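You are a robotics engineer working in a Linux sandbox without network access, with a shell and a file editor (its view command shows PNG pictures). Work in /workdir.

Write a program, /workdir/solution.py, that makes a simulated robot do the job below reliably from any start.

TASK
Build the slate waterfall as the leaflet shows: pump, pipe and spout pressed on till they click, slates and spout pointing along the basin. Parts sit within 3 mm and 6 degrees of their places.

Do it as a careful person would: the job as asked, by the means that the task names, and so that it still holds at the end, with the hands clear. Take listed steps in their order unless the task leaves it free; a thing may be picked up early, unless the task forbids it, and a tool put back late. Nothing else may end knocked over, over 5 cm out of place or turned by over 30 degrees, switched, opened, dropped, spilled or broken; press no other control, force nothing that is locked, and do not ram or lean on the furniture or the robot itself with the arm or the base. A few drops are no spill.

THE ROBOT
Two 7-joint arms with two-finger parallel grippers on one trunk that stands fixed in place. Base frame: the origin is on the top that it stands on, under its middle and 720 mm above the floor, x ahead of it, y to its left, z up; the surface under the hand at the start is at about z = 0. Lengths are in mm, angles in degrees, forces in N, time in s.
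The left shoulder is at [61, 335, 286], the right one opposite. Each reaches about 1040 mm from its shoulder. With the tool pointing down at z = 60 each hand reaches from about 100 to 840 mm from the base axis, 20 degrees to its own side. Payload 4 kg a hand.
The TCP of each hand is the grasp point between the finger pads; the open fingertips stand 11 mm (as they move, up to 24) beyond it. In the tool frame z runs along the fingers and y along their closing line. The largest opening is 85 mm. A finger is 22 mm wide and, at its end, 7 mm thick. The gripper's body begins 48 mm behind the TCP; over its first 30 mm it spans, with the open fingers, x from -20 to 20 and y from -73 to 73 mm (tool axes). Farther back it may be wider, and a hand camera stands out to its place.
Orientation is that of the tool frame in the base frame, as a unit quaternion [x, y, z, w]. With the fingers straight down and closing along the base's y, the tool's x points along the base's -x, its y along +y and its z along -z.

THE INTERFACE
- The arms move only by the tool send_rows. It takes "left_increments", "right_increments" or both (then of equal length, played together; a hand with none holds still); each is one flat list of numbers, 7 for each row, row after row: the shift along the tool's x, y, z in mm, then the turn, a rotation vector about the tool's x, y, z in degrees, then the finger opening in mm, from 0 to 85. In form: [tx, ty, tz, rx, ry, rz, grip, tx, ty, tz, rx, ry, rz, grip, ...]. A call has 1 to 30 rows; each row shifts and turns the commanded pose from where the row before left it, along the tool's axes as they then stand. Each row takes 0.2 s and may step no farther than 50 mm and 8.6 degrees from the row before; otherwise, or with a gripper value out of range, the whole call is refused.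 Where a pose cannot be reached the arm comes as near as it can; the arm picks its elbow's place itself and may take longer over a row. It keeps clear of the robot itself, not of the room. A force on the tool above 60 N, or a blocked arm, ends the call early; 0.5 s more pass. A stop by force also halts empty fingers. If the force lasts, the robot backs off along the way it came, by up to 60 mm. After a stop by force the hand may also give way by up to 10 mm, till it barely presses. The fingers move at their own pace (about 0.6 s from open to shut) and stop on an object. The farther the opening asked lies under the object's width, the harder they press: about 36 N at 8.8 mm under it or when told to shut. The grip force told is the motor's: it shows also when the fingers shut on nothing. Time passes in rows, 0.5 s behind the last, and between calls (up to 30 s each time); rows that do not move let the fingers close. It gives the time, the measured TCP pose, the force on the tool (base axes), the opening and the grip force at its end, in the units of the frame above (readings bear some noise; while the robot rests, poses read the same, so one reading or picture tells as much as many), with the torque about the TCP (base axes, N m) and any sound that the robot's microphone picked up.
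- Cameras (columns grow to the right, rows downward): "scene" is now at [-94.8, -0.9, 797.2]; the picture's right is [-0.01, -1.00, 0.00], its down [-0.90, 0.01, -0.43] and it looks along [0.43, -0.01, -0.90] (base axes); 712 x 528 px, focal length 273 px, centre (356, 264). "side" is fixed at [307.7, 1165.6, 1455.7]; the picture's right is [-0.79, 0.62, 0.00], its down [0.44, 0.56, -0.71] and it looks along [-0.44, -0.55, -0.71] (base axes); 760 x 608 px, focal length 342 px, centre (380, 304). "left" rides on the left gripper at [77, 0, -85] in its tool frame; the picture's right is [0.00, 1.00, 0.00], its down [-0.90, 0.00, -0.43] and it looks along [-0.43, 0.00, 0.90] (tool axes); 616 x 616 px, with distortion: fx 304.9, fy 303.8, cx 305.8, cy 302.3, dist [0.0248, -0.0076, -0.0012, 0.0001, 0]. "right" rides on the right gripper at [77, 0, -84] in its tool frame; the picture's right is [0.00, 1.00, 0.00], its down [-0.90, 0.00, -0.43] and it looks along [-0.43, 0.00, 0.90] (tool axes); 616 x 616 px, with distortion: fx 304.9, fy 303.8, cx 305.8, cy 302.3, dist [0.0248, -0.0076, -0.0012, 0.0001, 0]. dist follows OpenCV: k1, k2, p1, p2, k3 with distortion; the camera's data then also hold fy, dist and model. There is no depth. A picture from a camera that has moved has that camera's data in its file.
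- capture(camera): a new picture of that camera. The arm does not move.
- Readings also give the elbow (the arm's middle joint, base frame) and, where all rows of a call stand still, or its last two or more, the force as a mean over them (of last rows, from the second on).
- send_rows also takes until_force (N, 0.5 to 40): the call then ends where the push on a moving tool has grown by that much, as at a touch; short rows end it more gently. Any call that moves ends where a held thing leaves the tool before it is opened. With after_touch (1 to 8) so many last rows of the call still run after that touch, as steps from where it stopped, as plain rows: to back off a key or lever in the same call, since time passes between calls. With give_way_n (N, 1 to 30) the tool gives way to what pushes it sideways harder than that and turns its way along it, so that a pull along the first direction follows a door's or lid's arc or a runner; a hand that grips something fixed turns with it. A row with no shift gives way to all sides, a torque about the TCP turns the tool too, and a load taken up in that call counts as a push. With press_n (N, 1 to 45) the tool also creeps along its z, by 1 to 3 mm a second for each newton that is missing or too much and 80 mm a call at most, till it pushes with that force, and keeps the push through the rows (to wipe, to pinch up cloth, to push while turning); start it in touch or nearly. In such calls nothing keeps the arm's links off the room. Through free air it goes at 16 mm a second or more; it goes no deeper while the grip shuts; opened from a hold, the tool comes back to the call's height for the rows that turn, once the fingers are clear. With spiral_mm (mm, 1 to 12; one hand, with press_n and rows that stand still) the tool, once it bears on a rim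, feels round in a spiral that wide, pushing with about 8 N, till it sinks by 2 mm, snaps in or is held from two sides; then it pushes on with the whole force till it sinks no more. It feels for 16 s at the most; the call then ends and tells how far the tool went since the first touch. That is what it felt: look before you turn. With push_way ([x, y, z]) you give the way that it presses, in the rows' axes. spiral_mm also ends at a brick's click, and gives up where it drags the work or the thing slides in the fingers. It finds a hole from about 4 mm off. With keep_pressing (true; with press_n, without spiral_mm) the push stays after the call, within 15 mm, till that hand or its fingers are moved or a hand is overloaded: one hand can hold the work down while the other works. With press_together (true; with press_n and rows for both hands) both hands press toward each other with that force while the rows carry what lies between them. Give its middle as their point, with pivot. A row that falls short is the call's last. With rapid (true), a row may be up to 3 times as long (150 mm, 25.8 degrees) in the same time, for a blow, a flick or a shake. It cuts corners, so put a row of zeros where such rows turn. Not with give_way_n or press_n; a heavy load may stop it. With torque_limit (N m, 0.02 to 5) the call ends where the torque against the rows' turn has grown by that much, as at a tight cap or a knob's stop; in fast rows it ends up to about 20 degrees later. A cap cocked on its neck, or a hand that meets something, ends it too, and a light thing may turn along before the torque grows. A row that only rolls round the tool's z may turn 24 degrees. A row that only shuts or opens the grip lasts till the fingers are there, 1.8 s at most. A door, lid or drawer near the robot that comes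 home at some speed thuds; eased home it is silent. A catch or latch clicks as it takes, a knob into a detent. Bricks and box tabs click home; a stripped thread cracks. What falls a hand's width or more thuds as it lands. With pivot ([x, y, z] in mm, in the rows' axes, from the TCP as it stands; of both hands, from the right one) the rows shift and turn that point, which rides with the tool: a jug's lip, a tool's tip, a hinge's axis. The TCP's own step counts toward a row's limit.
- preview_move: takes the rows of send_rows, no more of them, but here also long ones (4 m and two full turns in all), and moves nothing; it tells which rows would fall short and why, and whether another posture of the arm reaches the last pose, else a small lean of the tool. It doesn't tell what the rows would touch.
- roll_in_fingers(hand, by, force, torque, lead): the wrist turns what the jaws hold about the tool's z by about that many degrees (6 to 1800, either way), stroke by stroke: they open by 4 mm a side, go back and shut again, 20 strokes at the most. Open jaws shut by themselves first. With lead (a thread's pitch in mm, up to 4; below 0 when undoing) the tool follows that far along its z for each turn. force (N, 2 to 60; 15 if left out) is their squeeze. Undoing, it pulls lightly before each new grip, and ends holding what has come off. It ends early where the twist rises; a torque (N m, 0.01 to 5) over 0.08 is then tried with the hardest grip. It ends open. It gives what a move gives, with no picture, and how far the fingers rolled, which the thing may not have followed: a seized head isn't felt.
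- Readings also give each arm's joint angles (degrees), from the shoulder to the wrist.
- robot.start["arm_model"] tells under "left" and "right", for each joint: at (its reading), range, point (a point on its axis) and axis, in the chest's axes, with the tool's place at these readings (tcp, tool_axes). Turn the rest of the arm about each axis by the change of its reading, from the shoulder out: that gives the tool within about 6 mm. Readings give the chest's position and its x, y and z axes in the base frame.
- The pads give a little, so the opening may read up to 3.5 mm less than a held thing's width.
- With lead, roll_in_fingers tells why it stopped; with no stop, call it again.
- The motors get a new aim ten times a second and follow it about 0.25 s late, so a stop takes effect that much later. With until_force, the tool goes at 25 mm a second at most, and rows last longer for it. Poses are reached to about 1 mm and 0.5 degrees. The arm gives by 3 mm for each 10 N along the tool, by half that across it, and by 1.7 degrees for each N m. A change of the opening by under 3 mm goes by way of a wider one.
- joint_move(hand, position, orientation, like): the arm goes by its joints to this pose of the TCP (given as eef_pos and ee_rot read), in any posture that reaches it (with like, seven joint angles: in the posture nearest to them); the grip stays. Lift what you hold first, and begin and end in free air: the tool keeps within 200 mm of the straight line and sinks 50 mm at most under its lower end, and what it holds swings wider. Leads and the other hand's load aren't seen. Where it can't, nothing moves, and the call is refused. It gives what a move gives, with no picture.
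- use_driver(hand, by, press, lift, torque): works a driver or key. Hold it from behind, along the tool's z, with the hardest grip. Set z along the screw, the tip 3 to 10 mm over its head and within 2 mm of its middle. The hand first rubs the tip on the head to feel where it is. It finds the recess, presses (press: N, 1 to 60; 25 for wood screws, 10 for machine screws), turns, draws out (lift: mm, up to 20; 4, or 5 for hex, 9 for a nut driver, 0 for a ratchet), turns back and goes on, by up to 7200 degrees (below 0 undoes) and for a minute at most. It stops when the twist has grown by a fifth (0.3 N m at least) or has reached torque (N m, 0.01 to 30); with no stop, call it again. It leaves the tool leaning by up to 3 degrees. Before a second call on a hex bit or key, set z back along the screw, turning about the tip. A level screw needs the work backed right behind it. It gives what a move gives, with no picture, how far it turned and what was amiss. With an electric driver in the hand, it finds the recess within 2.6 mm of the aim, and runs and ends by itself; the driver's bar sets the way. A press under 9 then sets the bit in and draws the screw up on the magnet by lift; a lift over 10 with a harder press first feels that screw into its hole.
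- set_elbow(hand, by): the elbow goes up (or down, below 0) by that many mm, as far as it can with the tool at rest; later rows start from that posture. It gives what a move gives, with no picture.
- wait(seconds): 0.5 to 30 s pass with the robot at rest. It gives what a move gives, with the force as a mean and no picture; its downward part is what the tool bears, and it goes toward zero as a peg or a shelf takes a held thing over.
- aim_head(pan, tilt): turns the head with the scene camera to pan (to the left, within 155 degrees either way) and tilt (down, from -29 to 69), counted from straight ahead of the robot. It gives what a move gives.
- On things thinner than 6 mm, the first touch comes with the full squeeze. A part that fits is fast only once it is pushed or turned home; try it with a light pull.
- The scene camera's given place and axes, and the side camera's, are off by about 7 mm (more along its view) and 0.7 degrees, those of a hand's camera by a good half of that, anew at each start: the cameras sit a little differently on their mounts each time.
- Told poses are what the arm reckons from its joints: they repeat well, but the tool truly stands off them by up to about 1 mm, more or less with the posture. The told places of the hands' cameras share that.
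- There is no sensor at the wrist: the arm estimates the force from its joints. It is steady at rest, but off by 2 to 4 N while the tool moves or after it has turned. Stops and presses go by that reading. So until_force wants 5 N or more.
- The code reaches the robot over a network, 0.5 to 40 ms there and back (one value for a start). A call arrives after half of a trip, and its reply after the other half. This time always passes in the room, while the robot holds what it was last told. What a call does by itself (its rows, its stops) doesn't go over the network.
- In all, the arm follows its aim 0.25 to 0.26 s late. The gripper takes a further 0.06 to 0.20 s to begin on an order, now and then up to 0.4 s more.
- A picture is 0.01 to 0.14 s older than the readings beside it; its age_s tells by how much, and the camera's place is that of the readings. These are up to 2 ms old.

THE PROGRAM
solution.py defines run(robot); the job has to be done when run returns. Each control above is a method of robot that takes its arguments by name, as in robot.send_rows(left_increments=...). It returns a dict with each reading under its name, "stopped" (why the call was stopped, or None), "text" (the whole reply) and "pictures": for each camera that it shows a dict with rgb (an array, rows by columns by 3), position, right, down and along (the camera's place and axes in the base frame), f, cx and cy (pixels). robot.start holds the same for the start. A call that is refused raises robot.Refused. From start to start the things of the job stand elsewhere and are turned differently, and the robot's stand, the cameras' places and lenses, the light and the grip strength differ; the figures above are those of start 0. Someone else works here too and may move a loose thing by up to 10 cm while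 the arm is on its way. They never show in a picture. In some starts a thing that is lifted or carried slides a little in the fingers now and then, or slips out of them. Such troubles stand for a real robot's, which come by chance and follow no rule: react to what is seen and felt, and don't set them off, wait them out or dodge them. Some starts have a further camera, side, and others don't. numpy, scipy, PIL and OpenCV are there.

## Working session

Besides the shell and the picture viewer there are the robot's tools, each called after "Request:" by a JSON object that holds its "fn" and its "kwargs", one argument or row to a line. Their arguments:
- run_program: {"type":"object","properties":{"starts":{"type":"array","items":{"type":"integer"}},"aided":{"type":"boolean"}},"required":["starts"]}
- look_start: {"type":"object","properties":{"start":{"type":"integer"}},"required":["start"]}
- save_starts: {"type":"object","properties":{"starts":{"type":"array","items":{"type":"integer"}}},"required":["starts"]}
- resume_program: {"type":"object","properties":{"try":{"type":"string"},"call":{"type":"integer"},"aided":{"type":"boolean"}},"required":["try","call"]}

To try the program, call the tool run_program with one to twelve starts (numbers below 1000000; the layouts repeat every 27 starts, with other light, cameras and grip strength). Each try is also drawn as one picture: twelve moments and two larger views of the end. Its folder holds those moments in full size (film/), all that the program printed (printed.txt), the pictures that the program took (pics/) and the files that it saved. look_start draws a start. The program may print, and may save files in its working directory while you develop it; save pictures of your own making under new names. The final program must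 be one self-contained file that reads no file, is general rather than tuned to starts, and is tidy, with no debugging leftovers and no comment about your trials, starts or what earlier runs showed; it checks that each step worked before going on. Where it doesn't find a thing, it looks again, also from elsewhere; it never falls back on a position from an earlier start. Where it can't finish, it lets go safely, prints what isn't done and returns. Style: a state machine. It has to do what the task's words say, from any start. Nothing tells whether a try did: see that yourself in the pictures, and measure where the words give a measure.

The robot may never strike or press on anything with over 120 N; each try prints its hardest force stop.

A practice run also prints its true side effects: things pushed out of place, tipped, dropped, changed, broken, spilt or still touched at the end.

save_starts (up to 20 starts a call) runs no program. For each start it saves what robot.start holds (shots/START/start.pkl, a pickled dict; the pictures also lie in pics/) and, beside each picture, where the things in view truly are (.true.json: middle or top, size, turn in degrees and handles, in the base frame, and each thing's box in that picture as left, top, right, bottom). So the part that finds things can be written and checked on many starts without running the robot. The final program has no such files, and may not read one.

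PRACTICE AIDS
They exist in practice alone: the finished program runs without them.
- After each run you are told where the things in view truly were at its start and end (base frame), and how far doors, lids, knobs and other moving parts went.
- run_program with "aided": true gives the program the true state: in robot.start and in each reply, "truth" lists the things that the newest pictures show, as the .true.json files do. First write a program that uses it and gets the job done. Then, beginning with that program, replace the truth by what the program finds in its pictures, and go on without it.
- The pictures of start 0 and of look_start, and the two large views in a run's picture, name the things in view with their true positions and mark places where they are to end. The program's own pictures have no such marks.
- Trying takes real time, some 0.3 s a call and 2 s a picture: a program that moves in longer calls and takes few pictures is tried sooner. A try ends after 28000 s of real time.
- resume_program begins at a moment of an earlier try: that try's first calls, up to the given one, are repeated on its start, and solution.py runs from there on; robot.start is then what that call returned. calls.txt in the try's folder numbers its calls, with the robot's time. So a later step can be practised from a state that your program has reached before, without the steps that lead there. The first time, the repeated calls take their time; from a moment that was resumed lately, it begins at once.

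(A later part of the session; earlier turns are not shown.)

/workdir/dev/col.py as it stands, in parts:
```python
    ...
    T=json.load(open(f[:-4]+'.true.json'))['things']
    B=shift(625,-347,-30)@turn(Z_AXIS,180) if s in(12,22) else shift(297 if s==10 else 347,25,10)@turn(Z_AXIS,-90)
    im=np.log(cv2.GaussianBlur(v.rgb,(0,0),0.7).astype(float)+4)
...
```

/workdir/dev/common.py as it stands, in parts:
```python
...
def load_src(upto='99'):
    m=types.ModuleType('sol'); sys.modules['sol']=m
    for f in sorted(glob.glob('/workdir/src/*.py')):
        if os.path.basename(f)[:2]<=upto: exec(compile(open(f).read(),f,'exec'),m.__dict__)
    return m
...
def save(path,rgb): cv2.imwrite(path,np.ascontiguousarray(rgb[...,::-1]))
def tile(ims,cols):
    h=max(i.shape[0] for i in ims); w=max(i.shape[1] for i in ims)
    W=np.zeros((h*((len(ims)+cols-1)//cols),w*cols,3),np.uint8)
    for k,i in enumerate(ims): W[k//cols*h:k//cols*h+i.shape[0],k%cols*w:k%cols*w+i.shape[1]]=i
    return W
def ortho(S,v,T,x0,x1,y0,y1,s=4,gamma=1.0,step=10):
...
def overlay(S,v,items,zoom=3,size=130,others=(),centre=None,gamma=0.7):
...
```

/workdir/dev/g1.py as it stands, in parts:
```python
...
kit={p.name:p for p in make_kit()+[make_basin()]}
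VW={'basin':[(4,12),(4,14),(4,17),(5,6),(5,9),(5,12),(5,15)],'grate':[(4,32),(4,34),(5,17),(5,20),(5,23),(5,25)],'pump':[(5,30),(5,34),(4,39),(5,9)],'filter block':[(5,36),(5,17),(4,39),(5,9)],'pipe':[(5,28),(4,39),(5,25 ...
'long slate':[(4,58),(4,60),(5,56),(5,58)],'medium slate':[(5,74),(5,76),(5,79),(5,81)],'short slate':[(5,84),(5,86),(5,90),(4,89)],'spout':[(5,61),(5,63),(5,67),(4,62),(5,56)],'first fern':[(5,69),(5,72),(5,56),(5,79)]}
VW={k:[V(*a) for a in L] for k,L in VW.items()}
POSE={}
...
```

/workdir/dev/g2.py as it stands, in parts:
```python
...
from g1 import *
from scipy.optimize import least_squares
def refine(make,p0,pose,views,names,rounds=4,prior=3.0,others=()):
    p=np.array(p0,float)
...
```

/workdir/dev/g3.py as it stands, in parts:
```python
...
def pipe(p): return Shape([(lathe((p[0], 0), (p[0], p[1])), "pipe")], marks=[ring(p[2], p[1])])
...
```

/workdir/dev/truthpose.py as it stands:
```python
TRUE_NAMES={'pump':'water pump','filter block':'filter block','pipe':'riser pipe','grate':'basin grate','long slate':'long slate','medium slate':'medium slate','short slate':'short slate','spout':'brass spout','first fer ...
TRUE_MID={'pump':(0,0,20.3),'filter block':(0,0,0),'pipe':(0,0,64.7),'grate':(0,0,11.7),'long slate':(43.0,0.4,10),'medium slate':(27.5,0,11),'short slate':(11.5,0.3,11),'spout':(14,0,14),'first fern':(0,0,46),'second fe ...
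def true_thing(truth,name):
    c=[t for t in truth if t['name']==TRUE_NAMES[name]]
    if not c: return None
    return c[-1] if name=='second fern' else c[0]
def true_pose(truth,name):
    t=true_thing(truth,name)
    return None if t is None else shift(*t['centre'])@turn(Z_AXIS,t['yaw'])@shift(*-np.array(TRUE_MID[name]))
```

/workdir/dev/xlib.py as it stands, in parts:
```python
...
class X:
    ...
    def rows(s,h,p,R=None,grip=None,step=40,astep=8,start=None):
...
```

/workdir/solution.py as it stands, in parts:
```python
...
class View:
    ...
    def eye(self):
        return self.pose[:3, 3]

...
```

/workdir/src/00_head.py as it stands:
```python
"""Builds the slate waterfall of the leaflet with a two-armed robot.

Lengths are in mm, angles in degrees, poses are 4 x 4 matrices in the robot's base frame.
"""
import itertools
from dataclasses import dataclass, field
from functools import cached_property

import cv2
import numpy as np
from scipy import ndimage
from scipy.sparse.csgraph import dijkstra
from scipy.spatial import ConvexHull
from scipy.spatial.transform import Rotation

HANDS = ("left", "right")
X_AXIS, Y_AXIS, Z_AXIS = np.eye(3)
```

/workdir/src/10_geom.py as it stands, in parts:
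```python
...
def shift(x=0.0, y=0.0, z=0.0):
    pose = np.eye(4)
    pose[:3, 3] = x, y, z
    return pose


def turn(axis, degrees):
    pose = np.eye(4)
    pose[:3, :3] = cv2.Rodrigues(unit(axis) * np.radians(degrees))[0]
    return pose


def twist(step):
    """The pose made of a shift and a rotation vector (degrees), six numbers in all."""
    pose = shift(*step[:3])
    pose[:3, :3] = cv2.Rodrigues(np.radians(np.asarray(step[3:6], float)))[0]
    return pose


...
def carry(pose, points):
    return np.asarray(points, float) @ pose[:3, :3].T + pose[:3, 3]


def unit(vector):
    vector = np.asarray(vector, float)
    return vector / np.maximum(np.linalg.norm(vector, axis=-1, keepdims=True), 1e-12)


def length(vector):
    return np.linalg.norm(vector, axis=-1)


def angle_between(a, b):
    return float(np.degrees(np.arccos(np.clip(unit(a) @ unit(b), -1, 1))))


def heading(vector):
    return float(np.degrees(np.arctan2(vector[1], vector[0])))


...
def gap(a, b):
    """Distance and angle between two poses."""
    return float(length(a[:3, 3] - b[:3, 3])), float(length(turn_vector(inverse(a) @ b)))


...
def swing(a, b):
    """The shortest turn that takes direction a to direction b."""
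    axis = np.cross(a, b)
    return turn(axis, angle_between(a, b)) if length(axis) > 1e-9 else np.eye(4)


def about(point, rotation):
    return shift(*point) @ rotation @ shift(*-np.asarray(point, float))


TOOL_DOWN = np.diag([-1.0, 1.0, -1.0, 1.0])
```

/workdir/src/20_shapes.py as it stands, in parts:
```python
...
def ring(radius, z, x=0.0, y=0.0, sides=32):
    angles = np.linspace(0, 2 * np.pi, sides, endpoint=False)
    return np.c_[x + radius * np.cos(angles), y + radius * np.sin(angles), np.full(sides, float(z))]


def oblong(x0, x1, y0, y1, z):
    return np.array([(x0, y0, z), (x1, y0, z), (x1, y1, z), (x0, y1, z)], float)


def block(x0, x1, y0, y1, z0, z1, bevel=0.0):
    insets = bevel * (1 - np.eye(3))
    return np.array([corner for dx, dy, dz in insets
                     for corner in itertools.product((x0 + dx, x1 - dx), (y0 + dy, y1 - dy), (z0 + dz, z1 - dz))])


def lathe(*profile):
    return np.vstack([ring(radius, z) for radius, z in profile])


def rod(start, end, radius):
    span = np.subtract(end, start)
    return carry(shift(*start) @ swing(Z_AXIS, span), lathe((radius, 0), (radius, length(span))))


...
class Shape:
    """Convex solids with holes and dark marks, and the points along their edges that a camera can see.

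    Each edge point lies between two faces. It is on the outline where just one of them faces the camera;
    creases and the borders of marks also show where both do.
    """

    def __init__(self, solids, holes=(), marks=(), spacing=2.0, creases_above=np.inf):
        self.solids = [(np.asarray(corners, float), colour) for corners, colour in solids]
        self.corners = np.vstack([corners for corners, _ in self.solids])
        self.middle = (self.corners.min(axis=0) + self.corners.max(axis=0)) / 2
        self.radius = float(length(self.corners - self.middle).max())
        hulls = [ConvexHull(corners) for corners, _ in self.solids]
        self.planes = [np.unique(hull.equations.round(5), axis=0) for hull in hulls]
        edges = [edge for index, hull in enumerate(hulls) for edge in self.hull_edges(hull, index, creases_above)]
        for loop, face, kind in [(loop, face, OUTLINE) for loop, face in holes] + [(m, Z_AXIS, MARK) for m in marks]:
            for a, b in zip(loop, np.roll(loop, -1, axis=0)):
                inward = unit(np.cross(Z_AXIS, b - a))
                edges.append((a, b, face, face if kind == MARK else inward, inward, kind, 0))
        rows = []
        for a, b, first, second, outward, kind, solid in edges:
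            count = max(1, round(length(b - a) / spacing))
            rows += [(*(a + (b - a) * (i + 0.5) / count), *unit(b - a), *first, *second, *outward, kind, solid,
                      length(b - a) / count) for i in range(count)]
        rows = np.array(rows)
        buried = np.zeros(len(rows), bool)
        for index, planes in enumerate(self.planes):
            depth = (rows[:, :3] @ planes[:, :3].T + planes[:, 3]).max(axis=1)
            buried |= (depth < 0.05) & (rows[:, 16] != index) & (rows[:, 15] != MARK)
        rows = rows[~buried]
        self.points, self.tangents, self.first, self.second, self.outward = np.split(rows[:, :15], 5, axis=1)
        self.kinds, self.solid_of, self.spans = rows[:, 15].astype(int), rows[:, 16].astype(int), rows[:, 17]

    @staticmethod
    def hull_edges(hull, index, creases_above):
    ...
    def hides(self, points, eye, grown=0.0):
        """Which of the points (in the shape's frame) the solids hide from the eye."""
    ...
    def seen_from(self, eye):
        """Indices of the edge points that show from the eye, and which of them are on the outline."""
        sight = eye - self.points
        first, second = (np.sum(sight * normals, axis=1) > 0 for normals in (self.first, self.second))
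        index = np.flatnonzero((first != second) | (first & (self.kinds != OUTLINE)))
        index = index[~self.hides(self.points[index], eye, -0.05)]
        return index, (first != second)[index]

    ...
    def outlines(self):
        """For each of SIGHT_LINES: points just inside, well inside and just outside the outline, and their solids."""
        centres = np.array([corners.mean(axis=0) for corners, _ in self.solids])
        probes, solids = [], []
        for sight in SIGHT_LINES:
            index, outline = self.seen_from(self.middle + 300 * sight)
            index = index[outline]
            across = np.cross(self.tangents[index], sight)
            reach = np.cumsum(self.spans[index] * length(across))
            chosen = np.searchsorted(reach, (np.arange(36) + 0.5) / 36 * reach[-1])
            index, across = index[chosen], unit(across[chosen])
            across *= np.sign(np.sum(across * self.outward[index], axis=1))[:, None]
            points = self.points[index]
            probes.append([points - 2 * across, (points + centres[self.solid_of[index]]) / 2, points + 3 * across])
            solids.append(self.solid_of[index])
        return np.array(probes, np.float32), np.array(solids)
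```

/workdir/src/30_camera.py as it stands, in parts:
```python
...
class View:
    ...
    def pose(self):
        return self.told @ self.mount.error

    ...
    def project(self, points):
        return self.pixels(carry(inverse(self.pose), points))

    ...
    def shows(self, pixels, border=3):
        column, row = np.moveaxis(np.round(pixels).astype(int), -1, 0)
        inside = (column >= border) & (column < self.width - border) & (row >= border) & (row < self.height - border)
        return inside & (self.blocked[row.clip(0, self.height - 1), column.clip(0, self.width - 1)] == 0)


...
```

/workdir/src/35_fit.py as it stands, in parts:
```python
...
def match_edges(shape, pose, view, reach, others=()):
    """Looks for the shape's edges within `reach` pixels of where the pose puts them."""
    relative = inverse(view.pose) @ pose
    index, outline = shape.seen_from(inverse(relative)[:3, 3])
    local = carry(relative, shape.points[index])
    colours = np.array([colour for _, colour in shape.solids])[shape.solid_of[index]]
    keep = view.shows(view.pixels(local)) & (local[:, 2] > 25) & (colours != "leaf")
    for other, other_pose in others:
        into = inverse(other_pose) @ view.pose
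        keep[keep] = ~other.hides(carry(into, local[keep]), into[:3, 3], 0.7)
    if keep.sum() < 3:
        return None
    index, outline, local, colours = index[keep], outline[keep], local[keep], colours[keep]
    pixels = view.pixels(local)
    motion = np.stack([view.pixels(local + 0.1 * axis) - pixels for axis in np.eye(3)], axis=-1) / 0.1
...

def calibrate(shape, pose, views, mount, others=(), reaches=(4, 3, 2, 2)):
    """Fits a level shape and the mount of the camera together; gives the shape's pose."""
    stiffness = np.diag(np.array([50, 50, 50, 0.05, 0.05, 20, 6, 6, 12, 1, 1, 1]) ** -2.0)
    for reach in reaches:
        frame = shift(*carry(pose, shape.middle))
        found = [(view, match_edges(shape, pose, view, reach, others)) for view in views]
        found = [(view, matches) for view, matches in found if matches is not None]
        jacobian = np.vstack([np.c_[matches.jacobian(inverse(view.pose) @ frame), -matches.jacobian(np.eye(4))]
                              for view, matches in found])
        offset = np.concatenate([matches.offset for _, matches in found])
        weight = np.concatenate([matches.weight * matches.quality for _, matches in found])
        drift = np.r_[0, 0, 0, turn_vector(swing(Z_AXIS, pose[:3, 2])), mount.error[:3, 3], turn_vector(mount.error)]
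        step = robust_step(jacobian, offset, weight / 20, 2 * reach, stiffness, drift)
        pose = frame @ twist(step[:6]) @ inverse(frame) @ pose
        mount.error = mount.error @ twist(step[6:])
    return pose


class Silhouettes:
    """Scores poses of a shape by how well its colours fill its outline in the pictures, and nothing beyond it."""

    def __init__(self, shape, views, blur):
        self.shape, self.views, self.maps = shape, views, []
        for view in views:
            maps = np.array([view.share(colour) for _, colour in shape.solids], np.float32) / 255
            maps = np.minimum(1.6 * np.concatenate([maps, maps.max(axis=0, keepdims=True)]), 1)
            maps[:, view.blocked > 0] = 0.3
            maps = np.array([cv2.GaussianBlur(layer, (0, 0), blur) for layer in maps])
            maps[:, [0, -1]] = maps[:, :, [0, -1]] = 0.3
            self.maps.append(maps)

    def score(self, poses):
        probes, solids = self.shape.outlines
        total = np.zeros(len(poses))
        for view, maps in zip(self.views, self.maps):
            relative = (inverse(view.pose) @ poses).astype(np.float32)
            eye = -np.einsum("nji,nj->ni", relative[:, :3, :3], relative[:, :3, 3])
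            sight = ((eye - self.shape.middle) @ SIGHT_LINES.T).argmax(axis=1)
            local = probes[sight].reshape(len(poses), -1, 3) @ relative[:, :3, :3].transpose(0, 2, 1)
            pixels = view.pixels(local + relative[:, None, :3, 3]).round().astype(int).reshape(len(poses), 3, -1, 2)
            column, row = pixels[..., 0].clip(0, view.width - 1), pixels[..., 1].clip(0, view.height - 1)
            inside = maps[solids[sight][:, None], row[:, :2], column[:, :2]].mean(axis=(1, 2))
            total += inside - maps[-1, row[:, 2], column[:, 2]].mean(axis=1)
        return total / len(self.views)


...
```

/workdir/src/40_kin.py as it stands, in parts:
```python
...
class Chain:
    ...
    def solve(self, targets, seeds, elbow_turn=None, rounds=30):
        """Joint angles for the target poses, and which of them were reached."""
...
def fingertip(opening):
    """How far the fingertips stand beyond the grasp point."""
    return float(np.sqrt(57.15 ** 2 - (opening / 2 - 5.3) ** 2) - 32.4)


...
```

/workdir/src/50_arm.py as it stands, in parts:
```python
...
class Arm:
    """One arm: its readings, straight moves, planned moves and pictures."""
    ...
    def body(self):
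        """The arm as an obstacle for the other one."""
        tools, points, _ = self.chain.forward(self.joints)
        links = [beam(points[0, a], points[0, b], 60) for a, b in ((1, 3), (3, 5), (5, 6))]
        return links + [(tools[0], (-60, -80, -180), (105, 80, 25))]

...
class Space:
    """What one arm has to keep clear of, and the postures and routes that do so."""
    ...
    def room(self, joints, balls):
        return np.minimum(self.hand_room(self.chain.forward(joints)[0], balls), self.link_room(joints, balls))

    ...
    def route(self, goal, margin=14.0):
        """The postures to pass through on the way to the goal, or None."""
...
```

View /tmp/a.png

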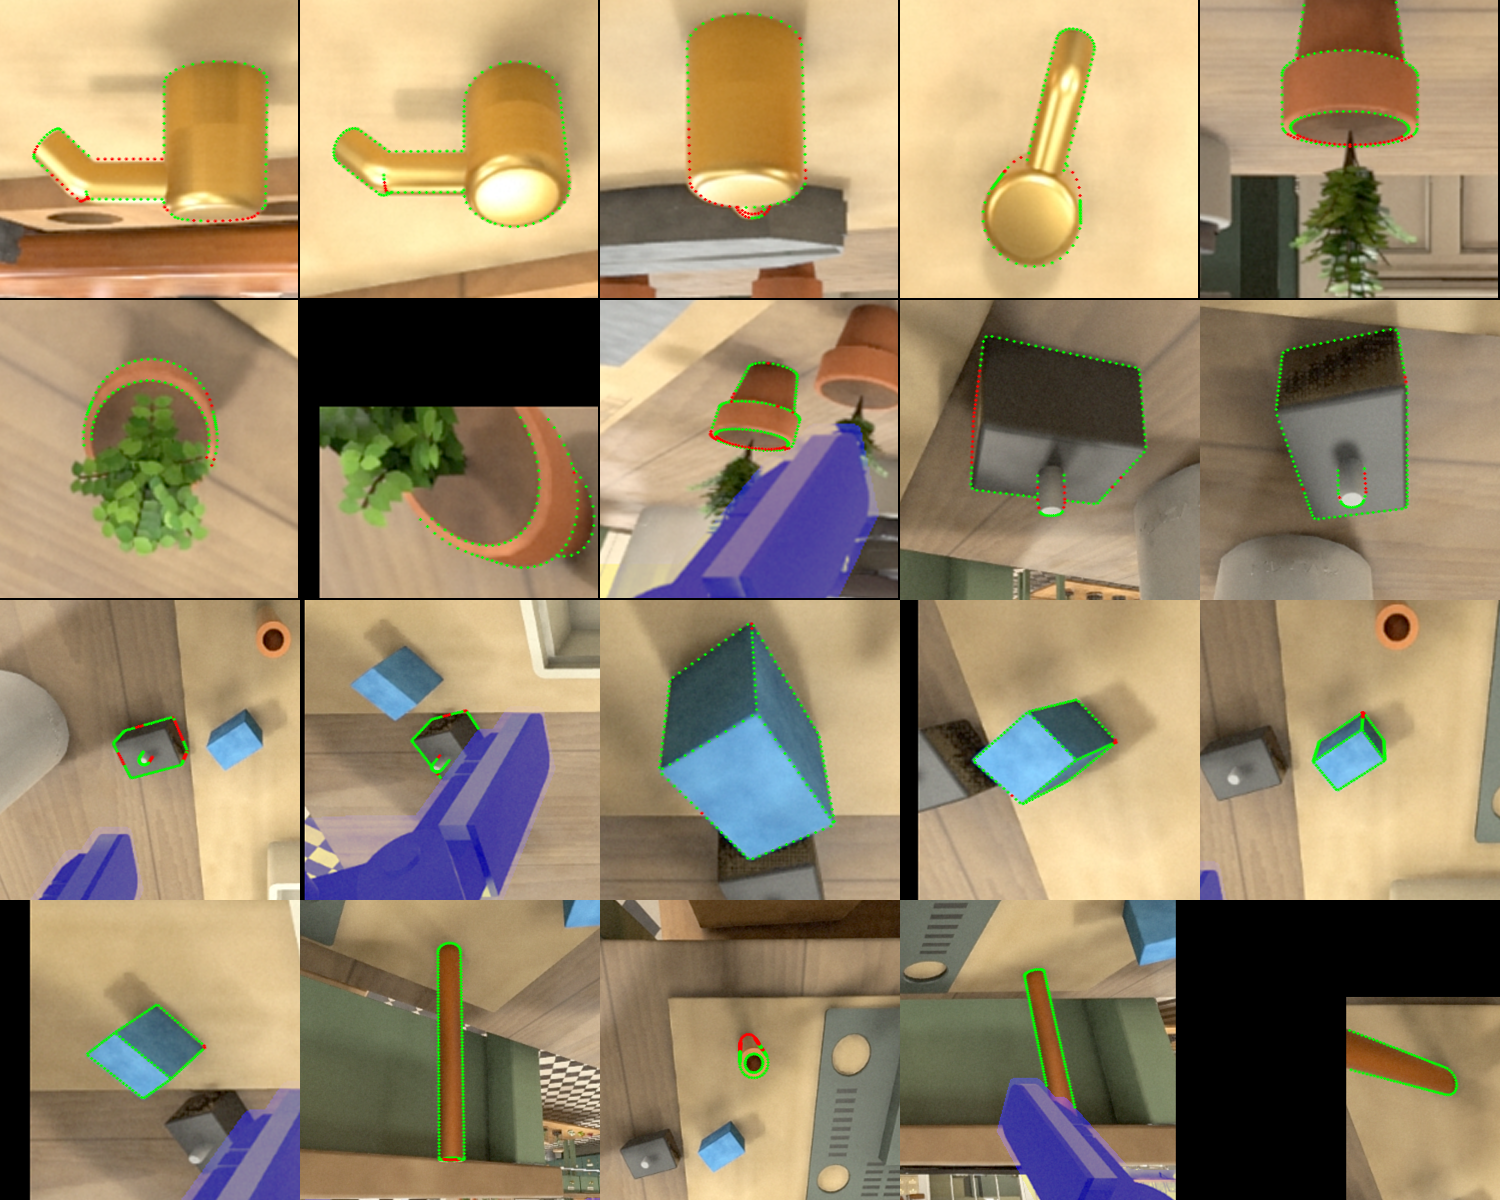

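```bash
cd /workdir && cat > dev/g4.py <<'EOF'
from g2 import *
ims=[]
for k,z,s in (('long slate',1.25,400),('medium slate',1.5625,320),('short slate',2,250)):
    for v in [VW[k][i] for i in ((0,2,3) if k[0]=='l' else (0,1,2))]:
        ims.append(overlay(S,v,[(kit[k].shape,POSE[k])],z,s,gamma=0.55)[50:450])
save('/tmp/a.png',tile(ims,3))
EOF
cd dev && python3 g4.py
```

```text
(no output)
```

View /tmp/a.png

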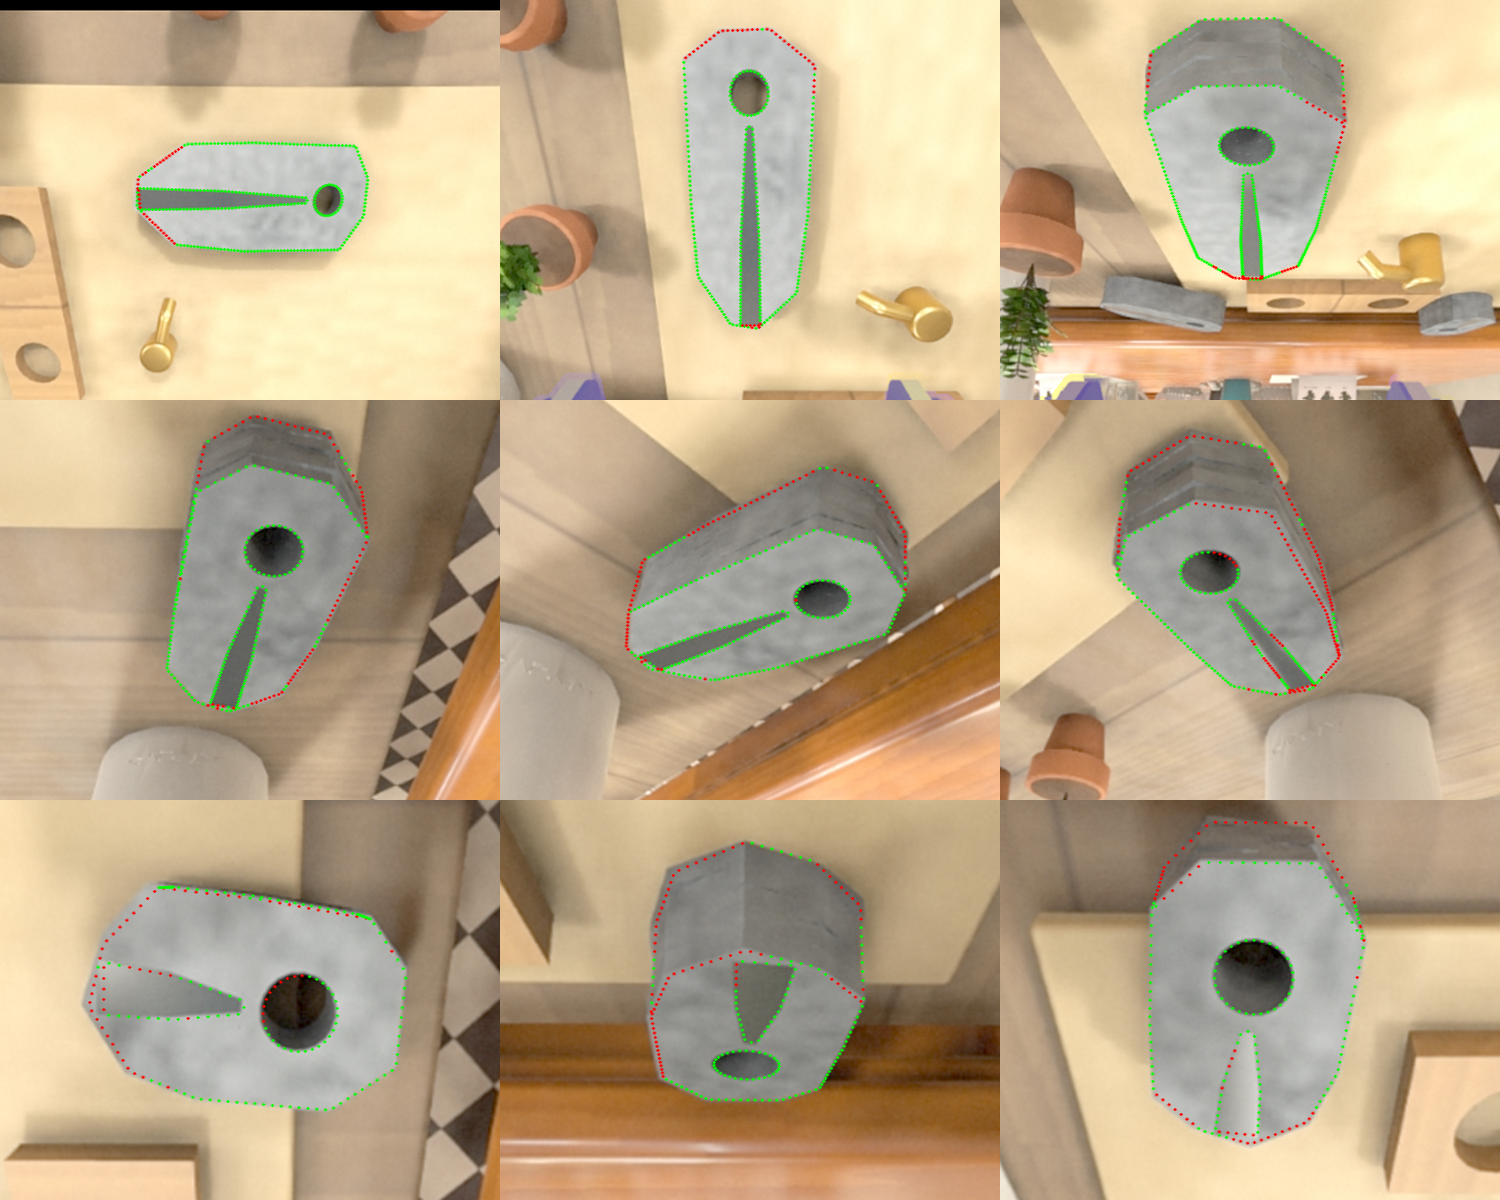

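```bash
cd /workdir && cat > dev/g5.py <<'EOF'
from g2 import *
ims=[]
for v in [VW['basin'][i] for i in (0,3,5)]+[VW['grate'][i] for i in (0,3,4)]:
    ims.append((255*(v.rgb[:400,58:558]/255)**0.8).astype(np.uint8))
ims.append(ortho(S,VW['basin'][0],POSE['basin']@shift(z=56),-110,15,-20,80))
ims.append(ortho(S,VW['basin'][0],POSE['basin']@shift(z=16),-110,15,-20,80))
ims.append(ortho(S,VW['grate'][0],POSE['grate']@shift(z=23),-110,15,-60,40))
save('/tmp/a.png',tile(ims,3))
EOF
cd dev && python3 g5.py
```

```text
(no output)
```

View /tmp/a.png

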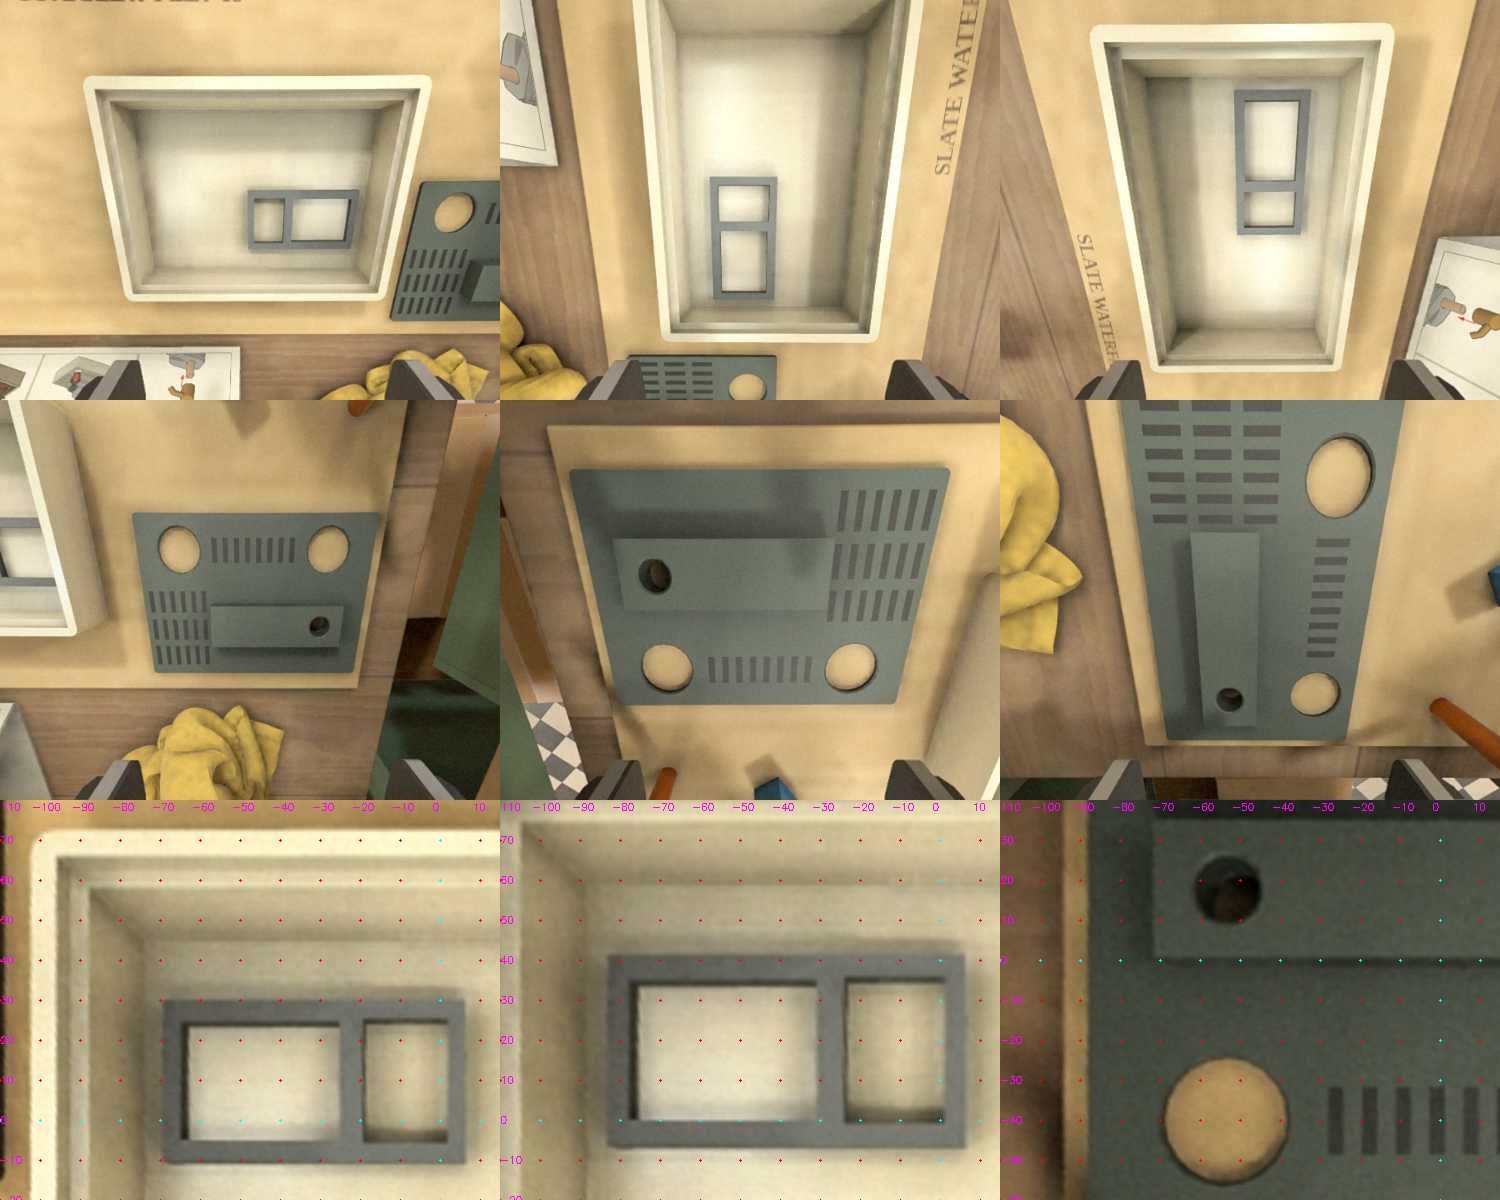

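```bash
cd /workdir && python3 - <<'EOF'
p='src/20_shapes.py'; s=open(p).read()
s=s.replace('''    creases and the borders of marks also show where both do.
    """

    def __init__(self, solids, holes=(), marks=(), spacing=2.0, creases_above=np.inf):''','''    creases and the borders of marks also show where both do. `sharp` tells which points are worth measuring.
    """

    def __init__(self, solids, holes=(), marks=(), spacing=2.0, creases_above=np.inf, sharp=lambda x, y, z: z == z):''')
s=s.replace('''rows[:, 16].astype(int), rows[:, 17]
''','''rows[:, 16].astype(int), rows[:, 17]
        self.sharp = sharp(*self.points.T)
''')
s=s.replace('''            index, outline = self.seen_from(self.middle + 300 * sight)
            index = index[outline]
            across = np.cross(self.tangents[index], sight)
            reach = np.cumsum(self.spans[index] * length(across))
            chosen = np.searchsorted(reach, (np.arange(36) + 0.5) / 36 * reach[-1])
            index, across = index[chosen], unit(across[chosen])
            across *= np.sign(np.sum(across * self.outward[index], axis=1))[:, None]
''','''            eye = self.middle + 300 * sight
            index, outline = self.seen_from(eye)
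            index = index[outline]
            across = np.cross(self.tangents[index], sight)
            across *= np.sign(np.sum(across * self.outward[index], axis=1))[:, None]
            open_ = ~self.hides(2 * (self.points[index] + 3 * unit(across)) - eye, eye)
            reach = np.cumsum(self.spans[index] * length(across) * open_)
            chosen = np.searchsorted(reach, (np.arange(36) + 0.5) / 36 * reach[-1])
            index, across = index[chosen], unit(across[chosen])
''')
open(p,'w').write(s)
p='src/35_fit.py'; s=open(p).read()
s=s.replace('''(local[:, 2] > 25) & (colours != "leaf")''','''(local[:, 2] > 25) & shape.sharp[index]''')
a=s.index('def calibrate'); b=s.index('class Silhouettes')
tail=s[b:]
s=s[:a]+'''def calibrate(mount, shape, views, poses):
    """Sets the mount so that the poses at which single views show a level shape agree. Gives that pose and the misfit."""
    points = shape.points[shape.sharp][::5]
    seen = [view.project(carry(pose, points)) for view, pose in zip(views, poses)]
    shown = [view.shows(pixels) for view, pixels in zip(views, seen)]

    def misfit(unknowns):
        mount.error = twist(unknowns[4:])
        placed = carry(levelled(poses[0]) @ shift(*unknowns[:3]) @ turn(Z_AXIS, unknowns[3]), points)
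        offsets = [(view.project(placed) - pixels)[mask].ravel() / np.sqrt(mask.sum())
                   for view, pixels, mask in zip(views, seen, shown)]
        return np.concatenate([*offsets, unknowns[4:] / [15, 15, 30, 2, 2, 2]])

    unknowns = least_squares(misfit, np.zeros(10)).x
    return levelled(poses[0]) @ shift(*unknowns[:3]) @ turn(Z_AXIS, unknowns[3]), length(misfit(unknowns)) / len(views) ** 0.5


'''
open(p,'w').write(s)
p='src/37_find.py'; s=open(p).read()
s+=tail
open(p,'w').write(s)
p='src/00_head.py'; s=open(p).read()
s=s.replace("from scipy.sparse","from scipy.optimize import least_squares\nfrom scipy.sparse")
open(p,'w').write(s)
p='src/10_geom.py'; s=open(p).read()
s=s.replace('''TOOL_DOWN =''','''def tilt(pose):
    return angle_between(pose[:3, 2], Z_AXIS)


def levelled(pose, pivot=(0, 0, 0)):
    return about(carry(pose, pivot), swing(pose[:3, 2], Z_AXIS)) @ pose


TOOL_DOWN =''')
open(p,'w').write(s)
EOF
cat > src/25_parts.py <<'EOF'
# ---------------------------------------------------------------- the kit

@dataclass(eq=False)
class Grip:
    tool: np.ndarray            # the tool's pose in the part's frame
    width: float
    cost: float
    fits: bool                  # whether the part can be fitted with it, not merely moved


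@dataclass(eq=False)
class Part:
    name: str
    shape: Shape
    boxes: list                 # lowest and highest corners of the boxes that enclose it
    seat: np.ndarray = None     # its place in the basin's frame
    entry: float = 0.0          # the height over its seat at which it meets what guides it
    grips: list = field(default_factory=list)
    twins: tuple = (np.eye(4),)  # the turns about its upright axis that leave it looking the same
    sides: tuple = ()           # the directions, other than down, of the faces that it can rest on
    clicks: bool = False
    pose: np.ndarray = None     # where it was last seen
    fitted: bool = False
    setbacks: int = 0

    @property
    def round(self):
        return len(self.twins) > 4

    @property
    def middle(self):
        return carry(self.pose, self.shape.middle)

    @property
    def threads(self):
        """Whether it goes over the top of the pipe."""
        return self.seat[2, 3] + self.entry == PIPE_TOP

    def obstacles(self):
        return [(self.pose, low, high) for low, high in self.boxes]

    def balls(self):
        """Balls over the surface of its boxes."""
        balls = []
        for low, high in self.boxes:
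            spans = [np.linspace(a + 2, b - 2, int((b - a) / 18) + 2) for a, b in zip(low, high)]
            balls += grid(*spans, 2.5)
        return np.array(balls)

    def nearest_twin(self, pose, wanted):
        """The pose that looks like the given one and is turned most nearly as the wanted one."""
        if self.round:
            return pose @ turn(Z_AXIS, heading(pose[:3, :3].T @ wanted[:3, 0]))
        return min((pose @ twin for twin in self.twins), key=lambda twin: gap(twin, wanted)[1])

    def misplacement(self, pose, wanted):
        """How far its middle is from where the wanted pose puts it, and by what angle it is turned from that."""
        middle = shift(*self.shape.middle)
        return gap(self.nearest_twin(pose, wanted) @ middle, wanted @ middle)


def grid(xs, ys, zs, radius):
    return [(x, y, z, radius) for x in xs for y in ys for z in zs]


def spins(count):
    return tuple(turn(Z_AXIS, 360 * i / count) for i in range(count))


def grips(point, width, depths, headings=(0,), cost=0.0, fitting_lean=60, most_lean=170):
    """Grips that lean about their closing line, with the fingertips beyond the point by one of the depths."""
    return [Grip(shift(*point) @ turn(Z_AXIS, angle) @ turn(Y_AXIS, lean) @ TOOL_DOWN @ shift(z=depth - fingertip(width)),
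                 width, cost + min((lean / 30) ** 2, 3) + 1.5 * rank, abs(lean) <= fitting_lean)
            for angle in headings for lean in range(-most_lean, most_lean + 1, 10) for rank, depth in enumerate(depths)]


PIPE_X, PIPE_Y = -55.0, 18.0
FLOOR, LEDGE, PLINTH, PIPE_TOP = 8.0, 48.0, 71.0, 165.0
POT_HOLES = ((-58.0, -40.0), (62.0, -40.0))


def make_basin():
    walls = [((-98, 66.5, 0), (98, 73, 56)), ((-98, -73, 0), (98, -66.5, 56)), ((96.5, -68, 0), (103, 68, 56)),
             ((-103, -68, 0), (-96.5, 68, 56)), ((-97, -67, 0), (97, 67, FLOOR - 0.2))]
    ledges = [((-103, 61, 0), (103, 73, LEDGE)), ((-103, -73, 0), (103, -61, LEDGE)),
              ((91, -73, 0), (103, 73, LEDGE)), ((-103, -73, 0), (-91, 73, LEDGE))]
    pockets = [(-84.7, -78.7, -6.5, 42.5), (-31.3, -24.6, -6.5, 42.5), (0.6, 6.6, -6.5, 42.5), (-84.7, -24.6, -6.5, 0.3),
               (-84.7, -24.6, 35.7, 42.5), (-24.6, 6.6, -6.5, -0.6), (-24.6, 6.6, 36.6, 42.5)]
    solids = [(block(*np.ravel(wall, "F")), "basin") for wall in walls]
    solids += [(block(*bar, FLOOR, 16), "slate") for bar in pockets]
    shape = Shape(solids, spacing=3.5, creases_above=50, sharp=lambda x, y, z: (z > 55.5) | ((abs(x) < 90) & (abs(y) < 60)))
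    return Part("basin", shape, walls + ledges + [((-85, -7, 0), (7, 43, 16))])


def make_pump():
    shape = Shape([(block(-23, 23, -17, 17, 0, 28, bevel=1.2), "pump"), (lathe((4, 28), (4, 38), (3.3, 40.4)), "slate")])
    holds = (grips((0, 0, 20), 34, (8, 5)) + grips((0, 0, 14), 34, (4,), fitting_lean=-1)
             + grips((0, 0, 14), 46, (4,), (90,), 0.5, fitting_lean=-1))
    return Part("pump", shape, [((-23, -17, 0), (23, 17, 28)), ((-4, -4, 28), (4, 4, 40))], shift(PIPE_X, PIPE_Y, FLOOR),
                8, holds, spins(2), (X_AXIS, -X_AXIS, Y_AXIS, -Y_AXIS), clicks=True)


def make_filter():
    shape = Shape([(block(-12, 12, -18, 18, -17, 17), "filter")], creases_above=-99)
    holds = (grips((0, 0, 7), 36, (10, 6)) + grips((0, 0, 0), 36, (6, 0), fitting_lean=-1, most_lean=90)
             + grips((0, 0, 0), 24, (4,), (90,), fitting_lean=-1, most_lean=90))
    return Part("filter block", shape, [((-12, -18, -17), (12, 18, 17))], shift(-12, PIPE_Y, FLOOR + 17), 8, holds, spins(2))


def make_pipe():
    shape = Shape([(lathe((7, 0), (7, 129)), "pipe")], marks=[ring(4.4, 129)])
    return Part("pipe", shape, [((-7, -7, 0), (7, 7, 129))], shift(PIPE_X, PIPE_Y, FLOOR + 28), 12.5,
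                grips((0, 0, 100), 14, (17, 2, -3), fitting_lean=80, most_lean=80), spins(24), clicks=True)


def make_grate():
    slots = [(x, -40) for x in range(-29, 35, 9)] + [(x, y) for x in range(45, 91, 9) for y in (0, 24, 48)]
    marks = [oblong(x - 2, x + 2, y - 9, y + 9, 5) for x, y in slots] + [ring(8.5, 23, PIPE_X, PIPE_Y)]
    holes = [(ring(16.5, z, x, y), face) for x, y in POT_HOLES for z, face in ((5, Z_AXIS), (0, -Z_AXIS))]
    boxes = [((-96, -66, 0), (96, 66, 5)), ((-72, 1, 5), (38, 35, 23))]
    shape = Shape([(block(*np.ravel(box, "F")), "grate") for box in boxes], holes, marks, spacing=4.5)
    return Part("grate", shape, boxes, shift(z=LEDGE), PIPE_TOP - LEDGE,
                grips((-4, PIPE_Y, 17), 34, (9.5, 6, 2), most_lean=60))


def make_slate(name, outline, width, thickness, wedge_end, level):
    top = np.c_[outline, np.full(len(outline), thickness)]
    bend = (12 + wedge_end) / 2
    wedge = [(12, -1.3), (bend, -4.4), (wedge_end, -5.3), (wedge_end, 5.3), (bend, 4.4), (12, 1.3)]
    marks = [ring(7.9, thickness), np.c_[wedge, np.full(6, thickness)]]
    shape = Shape([(np.vstack([top, top * [1, 1, 0]]), "slate")], marks=marks, creases_above=1)
    point = (shape.middle[0] - 3, 0, thickness / 2 + 1)
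    return Part(name, shape, [(shape.corners.min(axis=0), shape.corners.max(axis=0))], shift(PIPE_X, PIPE_Y, level),
                PIPE_TOP - level, grips(point, width, (7.5, 4, 0)) + grips(point, width, (5, -1), (180,), fitting_lean=-1),
                sides=(-X_AXIS,))


def make_spout():
    shape = Shape([(lathe((11, 0), (11, 26), (9, 28)), "brass"), (rod((0, 0, 20.3), (28, 0, 20.3), 4.1), "brass"),
                   (rod((26.4, 0, 21.8), (36.2, 0, 12.8), 4.1), "brass")], spacing=1.5)
    holds = (grips((0, 0, 16), 22, (11, 5), (0, 180)) + grips((0, 0, 16), 22, (8,), (-25, 25, 155, 205), 1, most_lean=60)
             + grips((14, 0, 15), 50, (1,), (-90, 90), 1, fitting_lean=-1))
    return Part("spout", shape, [((-11, -11, 0), (11, 11, 28)), ((11, -4, 10), (39, 4, 25))],
                shift(PIPE_X, PIPE_Y, PIPE_TOP - 12), 12, holds, sides=(Y_AXIS, -Y_AXIS), clicks=True)


def make_fern(name, hole):
    fronds = np.vstack([ring(radius, z, sides=8) for radius, z in ((8, 50), (16, 72), (7, 91))])
    shape = Shape([(lathe((12.3, 0), (16.2, 25.5)), "pot"), (lathe((19.4, 25.5), (19.4, 40)), "pot"), (fronds, "leaf")],
                  marks=[ring(17, 40)], sharp=lambda x, y, z: z < 41)
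    return Part(name, shape, [((-14, -14, 0), (14, 14, 25)), ((-18, -18, 25), (18, 18, 92))], shift(*hole, 27), 26,
                grips((0, 0, 33), 39, (7,), most_lean=70), spins(24))


def make_kit():
    """The parts in the order of the leaflet."""
    long_outline = [(-21.4, 8), (-20.7, -11), (-11.5, -26), (43, -27.2), (79.3, -26.3), (106.3, -10.5), (108.6, 4),
                    (87.8, 23.8), (48, 27.2), (-9.7, 26.3)]
    medium_outline = [(-21.5, 8), (-20.5, -11.5), (-10.7, -22.5), (29, -24), (57.8, -23.8), (74.3, -11), (77, 3),
                      (59.3, 19.8), (32, 23.3), (-10.5, 22.7)]
    short_outline = [(-22.6, 8.7), (-20.3, -11), (-11.1, -20), (12, -20.8), (30.9, -20.3), (41.4, -8.7), (44.4, 4),
                     (35.4, 17), (20.4, 21.3), (-9.9, 20.2)]
    return [make_pump(), make_filter(), make_pipe(), make_grate(),
            make_slate("long slate", long_outline, 56, 20, 106.8, PLINTH),
            make_slate("medium slate", medium_outline, 50, 22, 74, PLINTH + 20),
            make_slate("short slate", short_outline, 44, 22, 41.3, PLINTH + 42),
            make_spout(), make_fern("first fern", POT_HOLES[0]), make_fern("second fern", POT_HOLES[1])]


# The board's frame has its origin in the middle of its top, x toward the pot rack and y toward the wall.
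BOARD = ((-425, -140, -10), (425, 140, 0))
SUPPORTS = (BOARD,
            ((-465, -430, -60), (465, 375, -10)),        # bench
            ((351, -90, 0), (399, 50, 22)),              # pot rack
            ((282, 82, 0), (294, 94, 13)),               # peg
            ((-2000, -330, -700), (-465, 380, 152)),     # counter beside the bench
            ((468, -1000, -60), (2000, 380, 30)))        # table beside the bench
SURROUNDINGS = (((-535, 70, 560), (370, 380, 660)),      # shelf overhead
                ((-2000, 370, -700), (2000, 600, 2000)),  # wall
                ((-2000, -330, 150), (-530, 380, 220)),  # what stands on the counter
                ((700, -200, 30), (2000, 380, 250)))     # what stands on the table
LEAFLET_ZONE = (shift(0, 156, -10) @ turn(X_AXIS, -30), (-465, 0, 0), (465, 200, 310))

# In the base frame: the robot's trunk, and all that lies outside its own space while the room is not yet known.
TRUNK = (np.eye(4), (-110, -55, 0), (55, 55, 900))
UNKNOWN_ROOM = [(np.eye(4), low, high) for low, high in (
    ((150, -900, -100), (900, 900, 150)), ((370, -900, 560), (900, 900, 900)),
    ((230, 410, 520), (900, 900, 900)), ((230, -900, 520), (900, -410, 900)))]


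def furniture(board):
    return [(board, *box) for box in SUPPORTS + SURROUNDINGS] + [(board @ LEAFLET_ZONE[0], *LEAFLET_ZONE[1:])]


EOF
cat > dev/p1.py <<'EOF'
from common import *
S=load_src('60'); from sol import *
exec(open('truthpose.py').read())
for n in range(27):
    st=pickle.load(open(f'/workdir/shots/{n}/start.pkl','rb'))
    board=shift(625,-347,-30) if n in(12,22) else shift(297 if n==10 else 347,25,10)@turn(Z_AXIS,-90)
    arms=[Arm(h,None,st) for h in HANDS]; out=[]
    for a,o in (arms,arms[::-1]):
        sp=Space(a,[TRUNK]+UNKNOWN_ROOM+o.body()); real=Space(a,[TRUNK]+furniture(board)+o.body())
        q,c=sp.reach([[shift(280,330*np.sign(a.chain.shoulder[1]),230)@turn(Z_AXIS,180)@TOOL_DOWN]],a.balls())
        r=sp.route(q[0])
        if r is None: out.append('none'); continue
        P=[a.joints]+r; J=np.vstack([np.linspace(x,y,30) for x,y in zip(P,P[1:])]); room=real.room(J,a.balls())
        out.append((len(r),round(c[0],1),round(room[0]),round(room.min()),round(room[-1])))
        st[a.name+'_joint angles']=q[0]
    print(n,out)
print(q)
EOF
cd dev && python3 p1.py | sed 's/np.float64//g'
```

```text
0 [(2, (0.3), 2, 2, 87), (1, (0.3), 49, 49, 87)]
1 [(2, (0.3), 29, 29, 88), (2, (0.3), 22, 22, 88)]
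2 [(2, (0.3), 16, 16, 88), (2, (0.3), 38, 38, 88)]
3 [(2, (0.3), 60, 60, 87), (2, (0.3), -5, -5, 88)]
4 [(2, (0.3), 12, 12, 87), (2, (0.3), -9, -9, 88)]
5 [(2, (0.3), 10, 10, 87), (2, (0.3), 15, 15, 88)]
6 [(1, (0.3), 33, 33, 88), (3, (0.3), -3, -3, 87)]
7 [(2, (0.3), -1, -1, 87), (2, (0.3), 42, 42, 87)]
8 [(2, (0.3), 6, 6, 87), (2, (0.3), 29, 29, 88)]
9 [(2, (0.3), -5, -5, 88), (2, (0.3), 59, 59, 88)]
10 [(2, (0.3), -7, -7, 47), (1, (0.3), 11, 11, 47)]
11 [(2, (0.3), 12, 12, 87), (2, (0.3), 10, 10, 88)]
12 [(2, (0.3), -153, -166, -4), (1, (0.3), -77, -77, -12)]
13 [(2, (0.3), 43, 43, 88), (2, (0.3), -10, -10, 88)]
14 [(2, (0.3), -6, -6, 88), (1, (0.3), 47, 47, 88)]
15 [(2, (0.3), 39, 39, 87), (2, (0.3), -6, -6, 88)]
16 [(2, (0.3), 37, 37, 88), (2, (0.3), 22, 18, 88)]
17 [(2, (0.3), 37, 37, 87), (1, (0.3), 17, 17, 88)]
18 [(2, (0.3), 38, 38, 87), (2, (0.3), 10, 10, 88)]
19 [(2, (0.3), 19, 19, 87), (2, (0.3), -6, -6, 88)]
20 [(2, (0.3), -1, -1, 87), (2, (0.3), -7, -7, 88)]
21 [(2, (0.3), 8, 8, 87), (2, (0.3), 31, 31, 87)]
22 [(3, (0.3), -152, -171, -4), (2, (0.3), -45, -79, -12)]
23 [(2, (0.3), 35, 35, 87), (1, (0.2), 1, -17, 87)]
24 [(2, (0.3), 43, 43, 87), (3, (0.3), -4, -4, 88)]
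25 [(2, (0.3), 13, 13, 87), (2, (0.3), 0, 0, 88)]
26 [(2, (0.3), 52, 52, 87), (2, (0.3), 9, 9, 88)]
[[-3.34892570e-01 -6.52022353e+00  3.76430675e-07  1.28032078e+02
   1.01029091e-02  5.84797864e+01  3.57867812e-01]]
```

```bash
cd /workdir/dev && python3 - <<'EOF'
s=open('p1.py').read()
s=s.replace("shift(625,-347,-30) if","shift(625,-347,-30)@turn(Z_AXIS,180) if")
s=s.replace("    for a,o in (arms","""    for a in arms:
        out_=(a.pose[:3,3]-a.chain.shoulder)*[1,1,0]; T=shift(*(-unit(out_)*np.clip(length(out_)-310,0,100)))@a.pose
        st[a.name+'_joint angles']=a.chain.solve([T],[a.joints])[0][0]
    for a,o in (arms""")
open('p1.py','w').write(s)
EOF
python3 p1.py | sed 's/np.float64//g' | tr '\n' ' '
```

```text
0 [(2, (0.3), 50, 50, 87), (2, (0.3), 49, 49, 87)] 1 [(2, (0.3), 34, 34, 88), (2, (0.3), 38, 38, 88)] 2 [(2, (0.3), 41, 41, 88), (2, (0.3), 37, 37, 88)] 3 [(2, (0.3), 60, 60, 87), (2, (0.3), 57, 57, 88)] 4 [(2, (0.3), 44, 44, 87), (2, (0.3), 58, 58, 88)] 5 [(2, (0.3), 45, 45, 87), (2, (0.3), 42, 42, 88)] 6 [(1, (0.3), 33, 33, 88), (2, (0.3), 65, 65, 87)] 7 [(2, (0.3), 51, 51, 87), (2, (0.3), 42, 42, 87)] 8 [(2, (0.3), 47, 47, 87), (2, (0.3), 33, 33, 88)] 9 [(2, (0.3), 57, 57, 88), (2, (0.3), 59, 59, 88)] 10 [(2, (0.3), -6, -6, 47), (1, (0.3), 14, 14, 47)] 11 [(2, (0.3), 43, 43, 87), (2, (0.3), 47, 47, 88)] 12 [(2, (0.3), 112, 87, 87), (1, (0.3), 21, -3, 22)] 13 [(2, (0.3), 43, 43, 88), (2, (0.3), 60, 60, 88)] 14 [(2, (0.3), 57, 57, 88), (1, (0.3), 47, 47, 88)] 15 [(2, (0.3), 39, 39, 87), (2, (0.3), 58, 58, 88)] 16 [(2, (0.3), 37, 37, 88), (1, (0.3), 52, 23, 88)] 17 [(2, (0.3), 37, 37, 87), (1, (0.3), 64, 46, 88)] 18 [(2, (0.3), 38, 38, 87), (2, (0.3), 45, 45, 88)] 19 [(2, (0.3), 41, 41, 87), (2, (0.3), 58, 58, 88)] 20 [(2, (0.3), -1, -1, 87), (2, (0.3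), 58, 58, 88)] 21 [(2, (0.3), 45, 45, 87), (2, (0.3), 32, 32, 87)] 22 [(2, (0.3), 133, 88, 88), (2, (0.3), 0, 0, 22)] 23 [(2, (0.3), 35, 35, 87), (1, (0.2), 23, 23, 87)] 24 [(2, (0.3), 43, 43, 87), (2, (0.3), 66, 66, 88)] 25 [(2, (0.3), 43, 43, 87), (2, (0.3), 52, 52, 88)] 26 [(1, (0.3), 52, 52, 87), (2, (0.3), 46, 46, 88)] [[-3.34892570e-01 -6.52022353e+00  3.76430675e-07  1.28032078e+02    1.01029091e-02  5.84797864e+01  3.57867812e-01]] 
```

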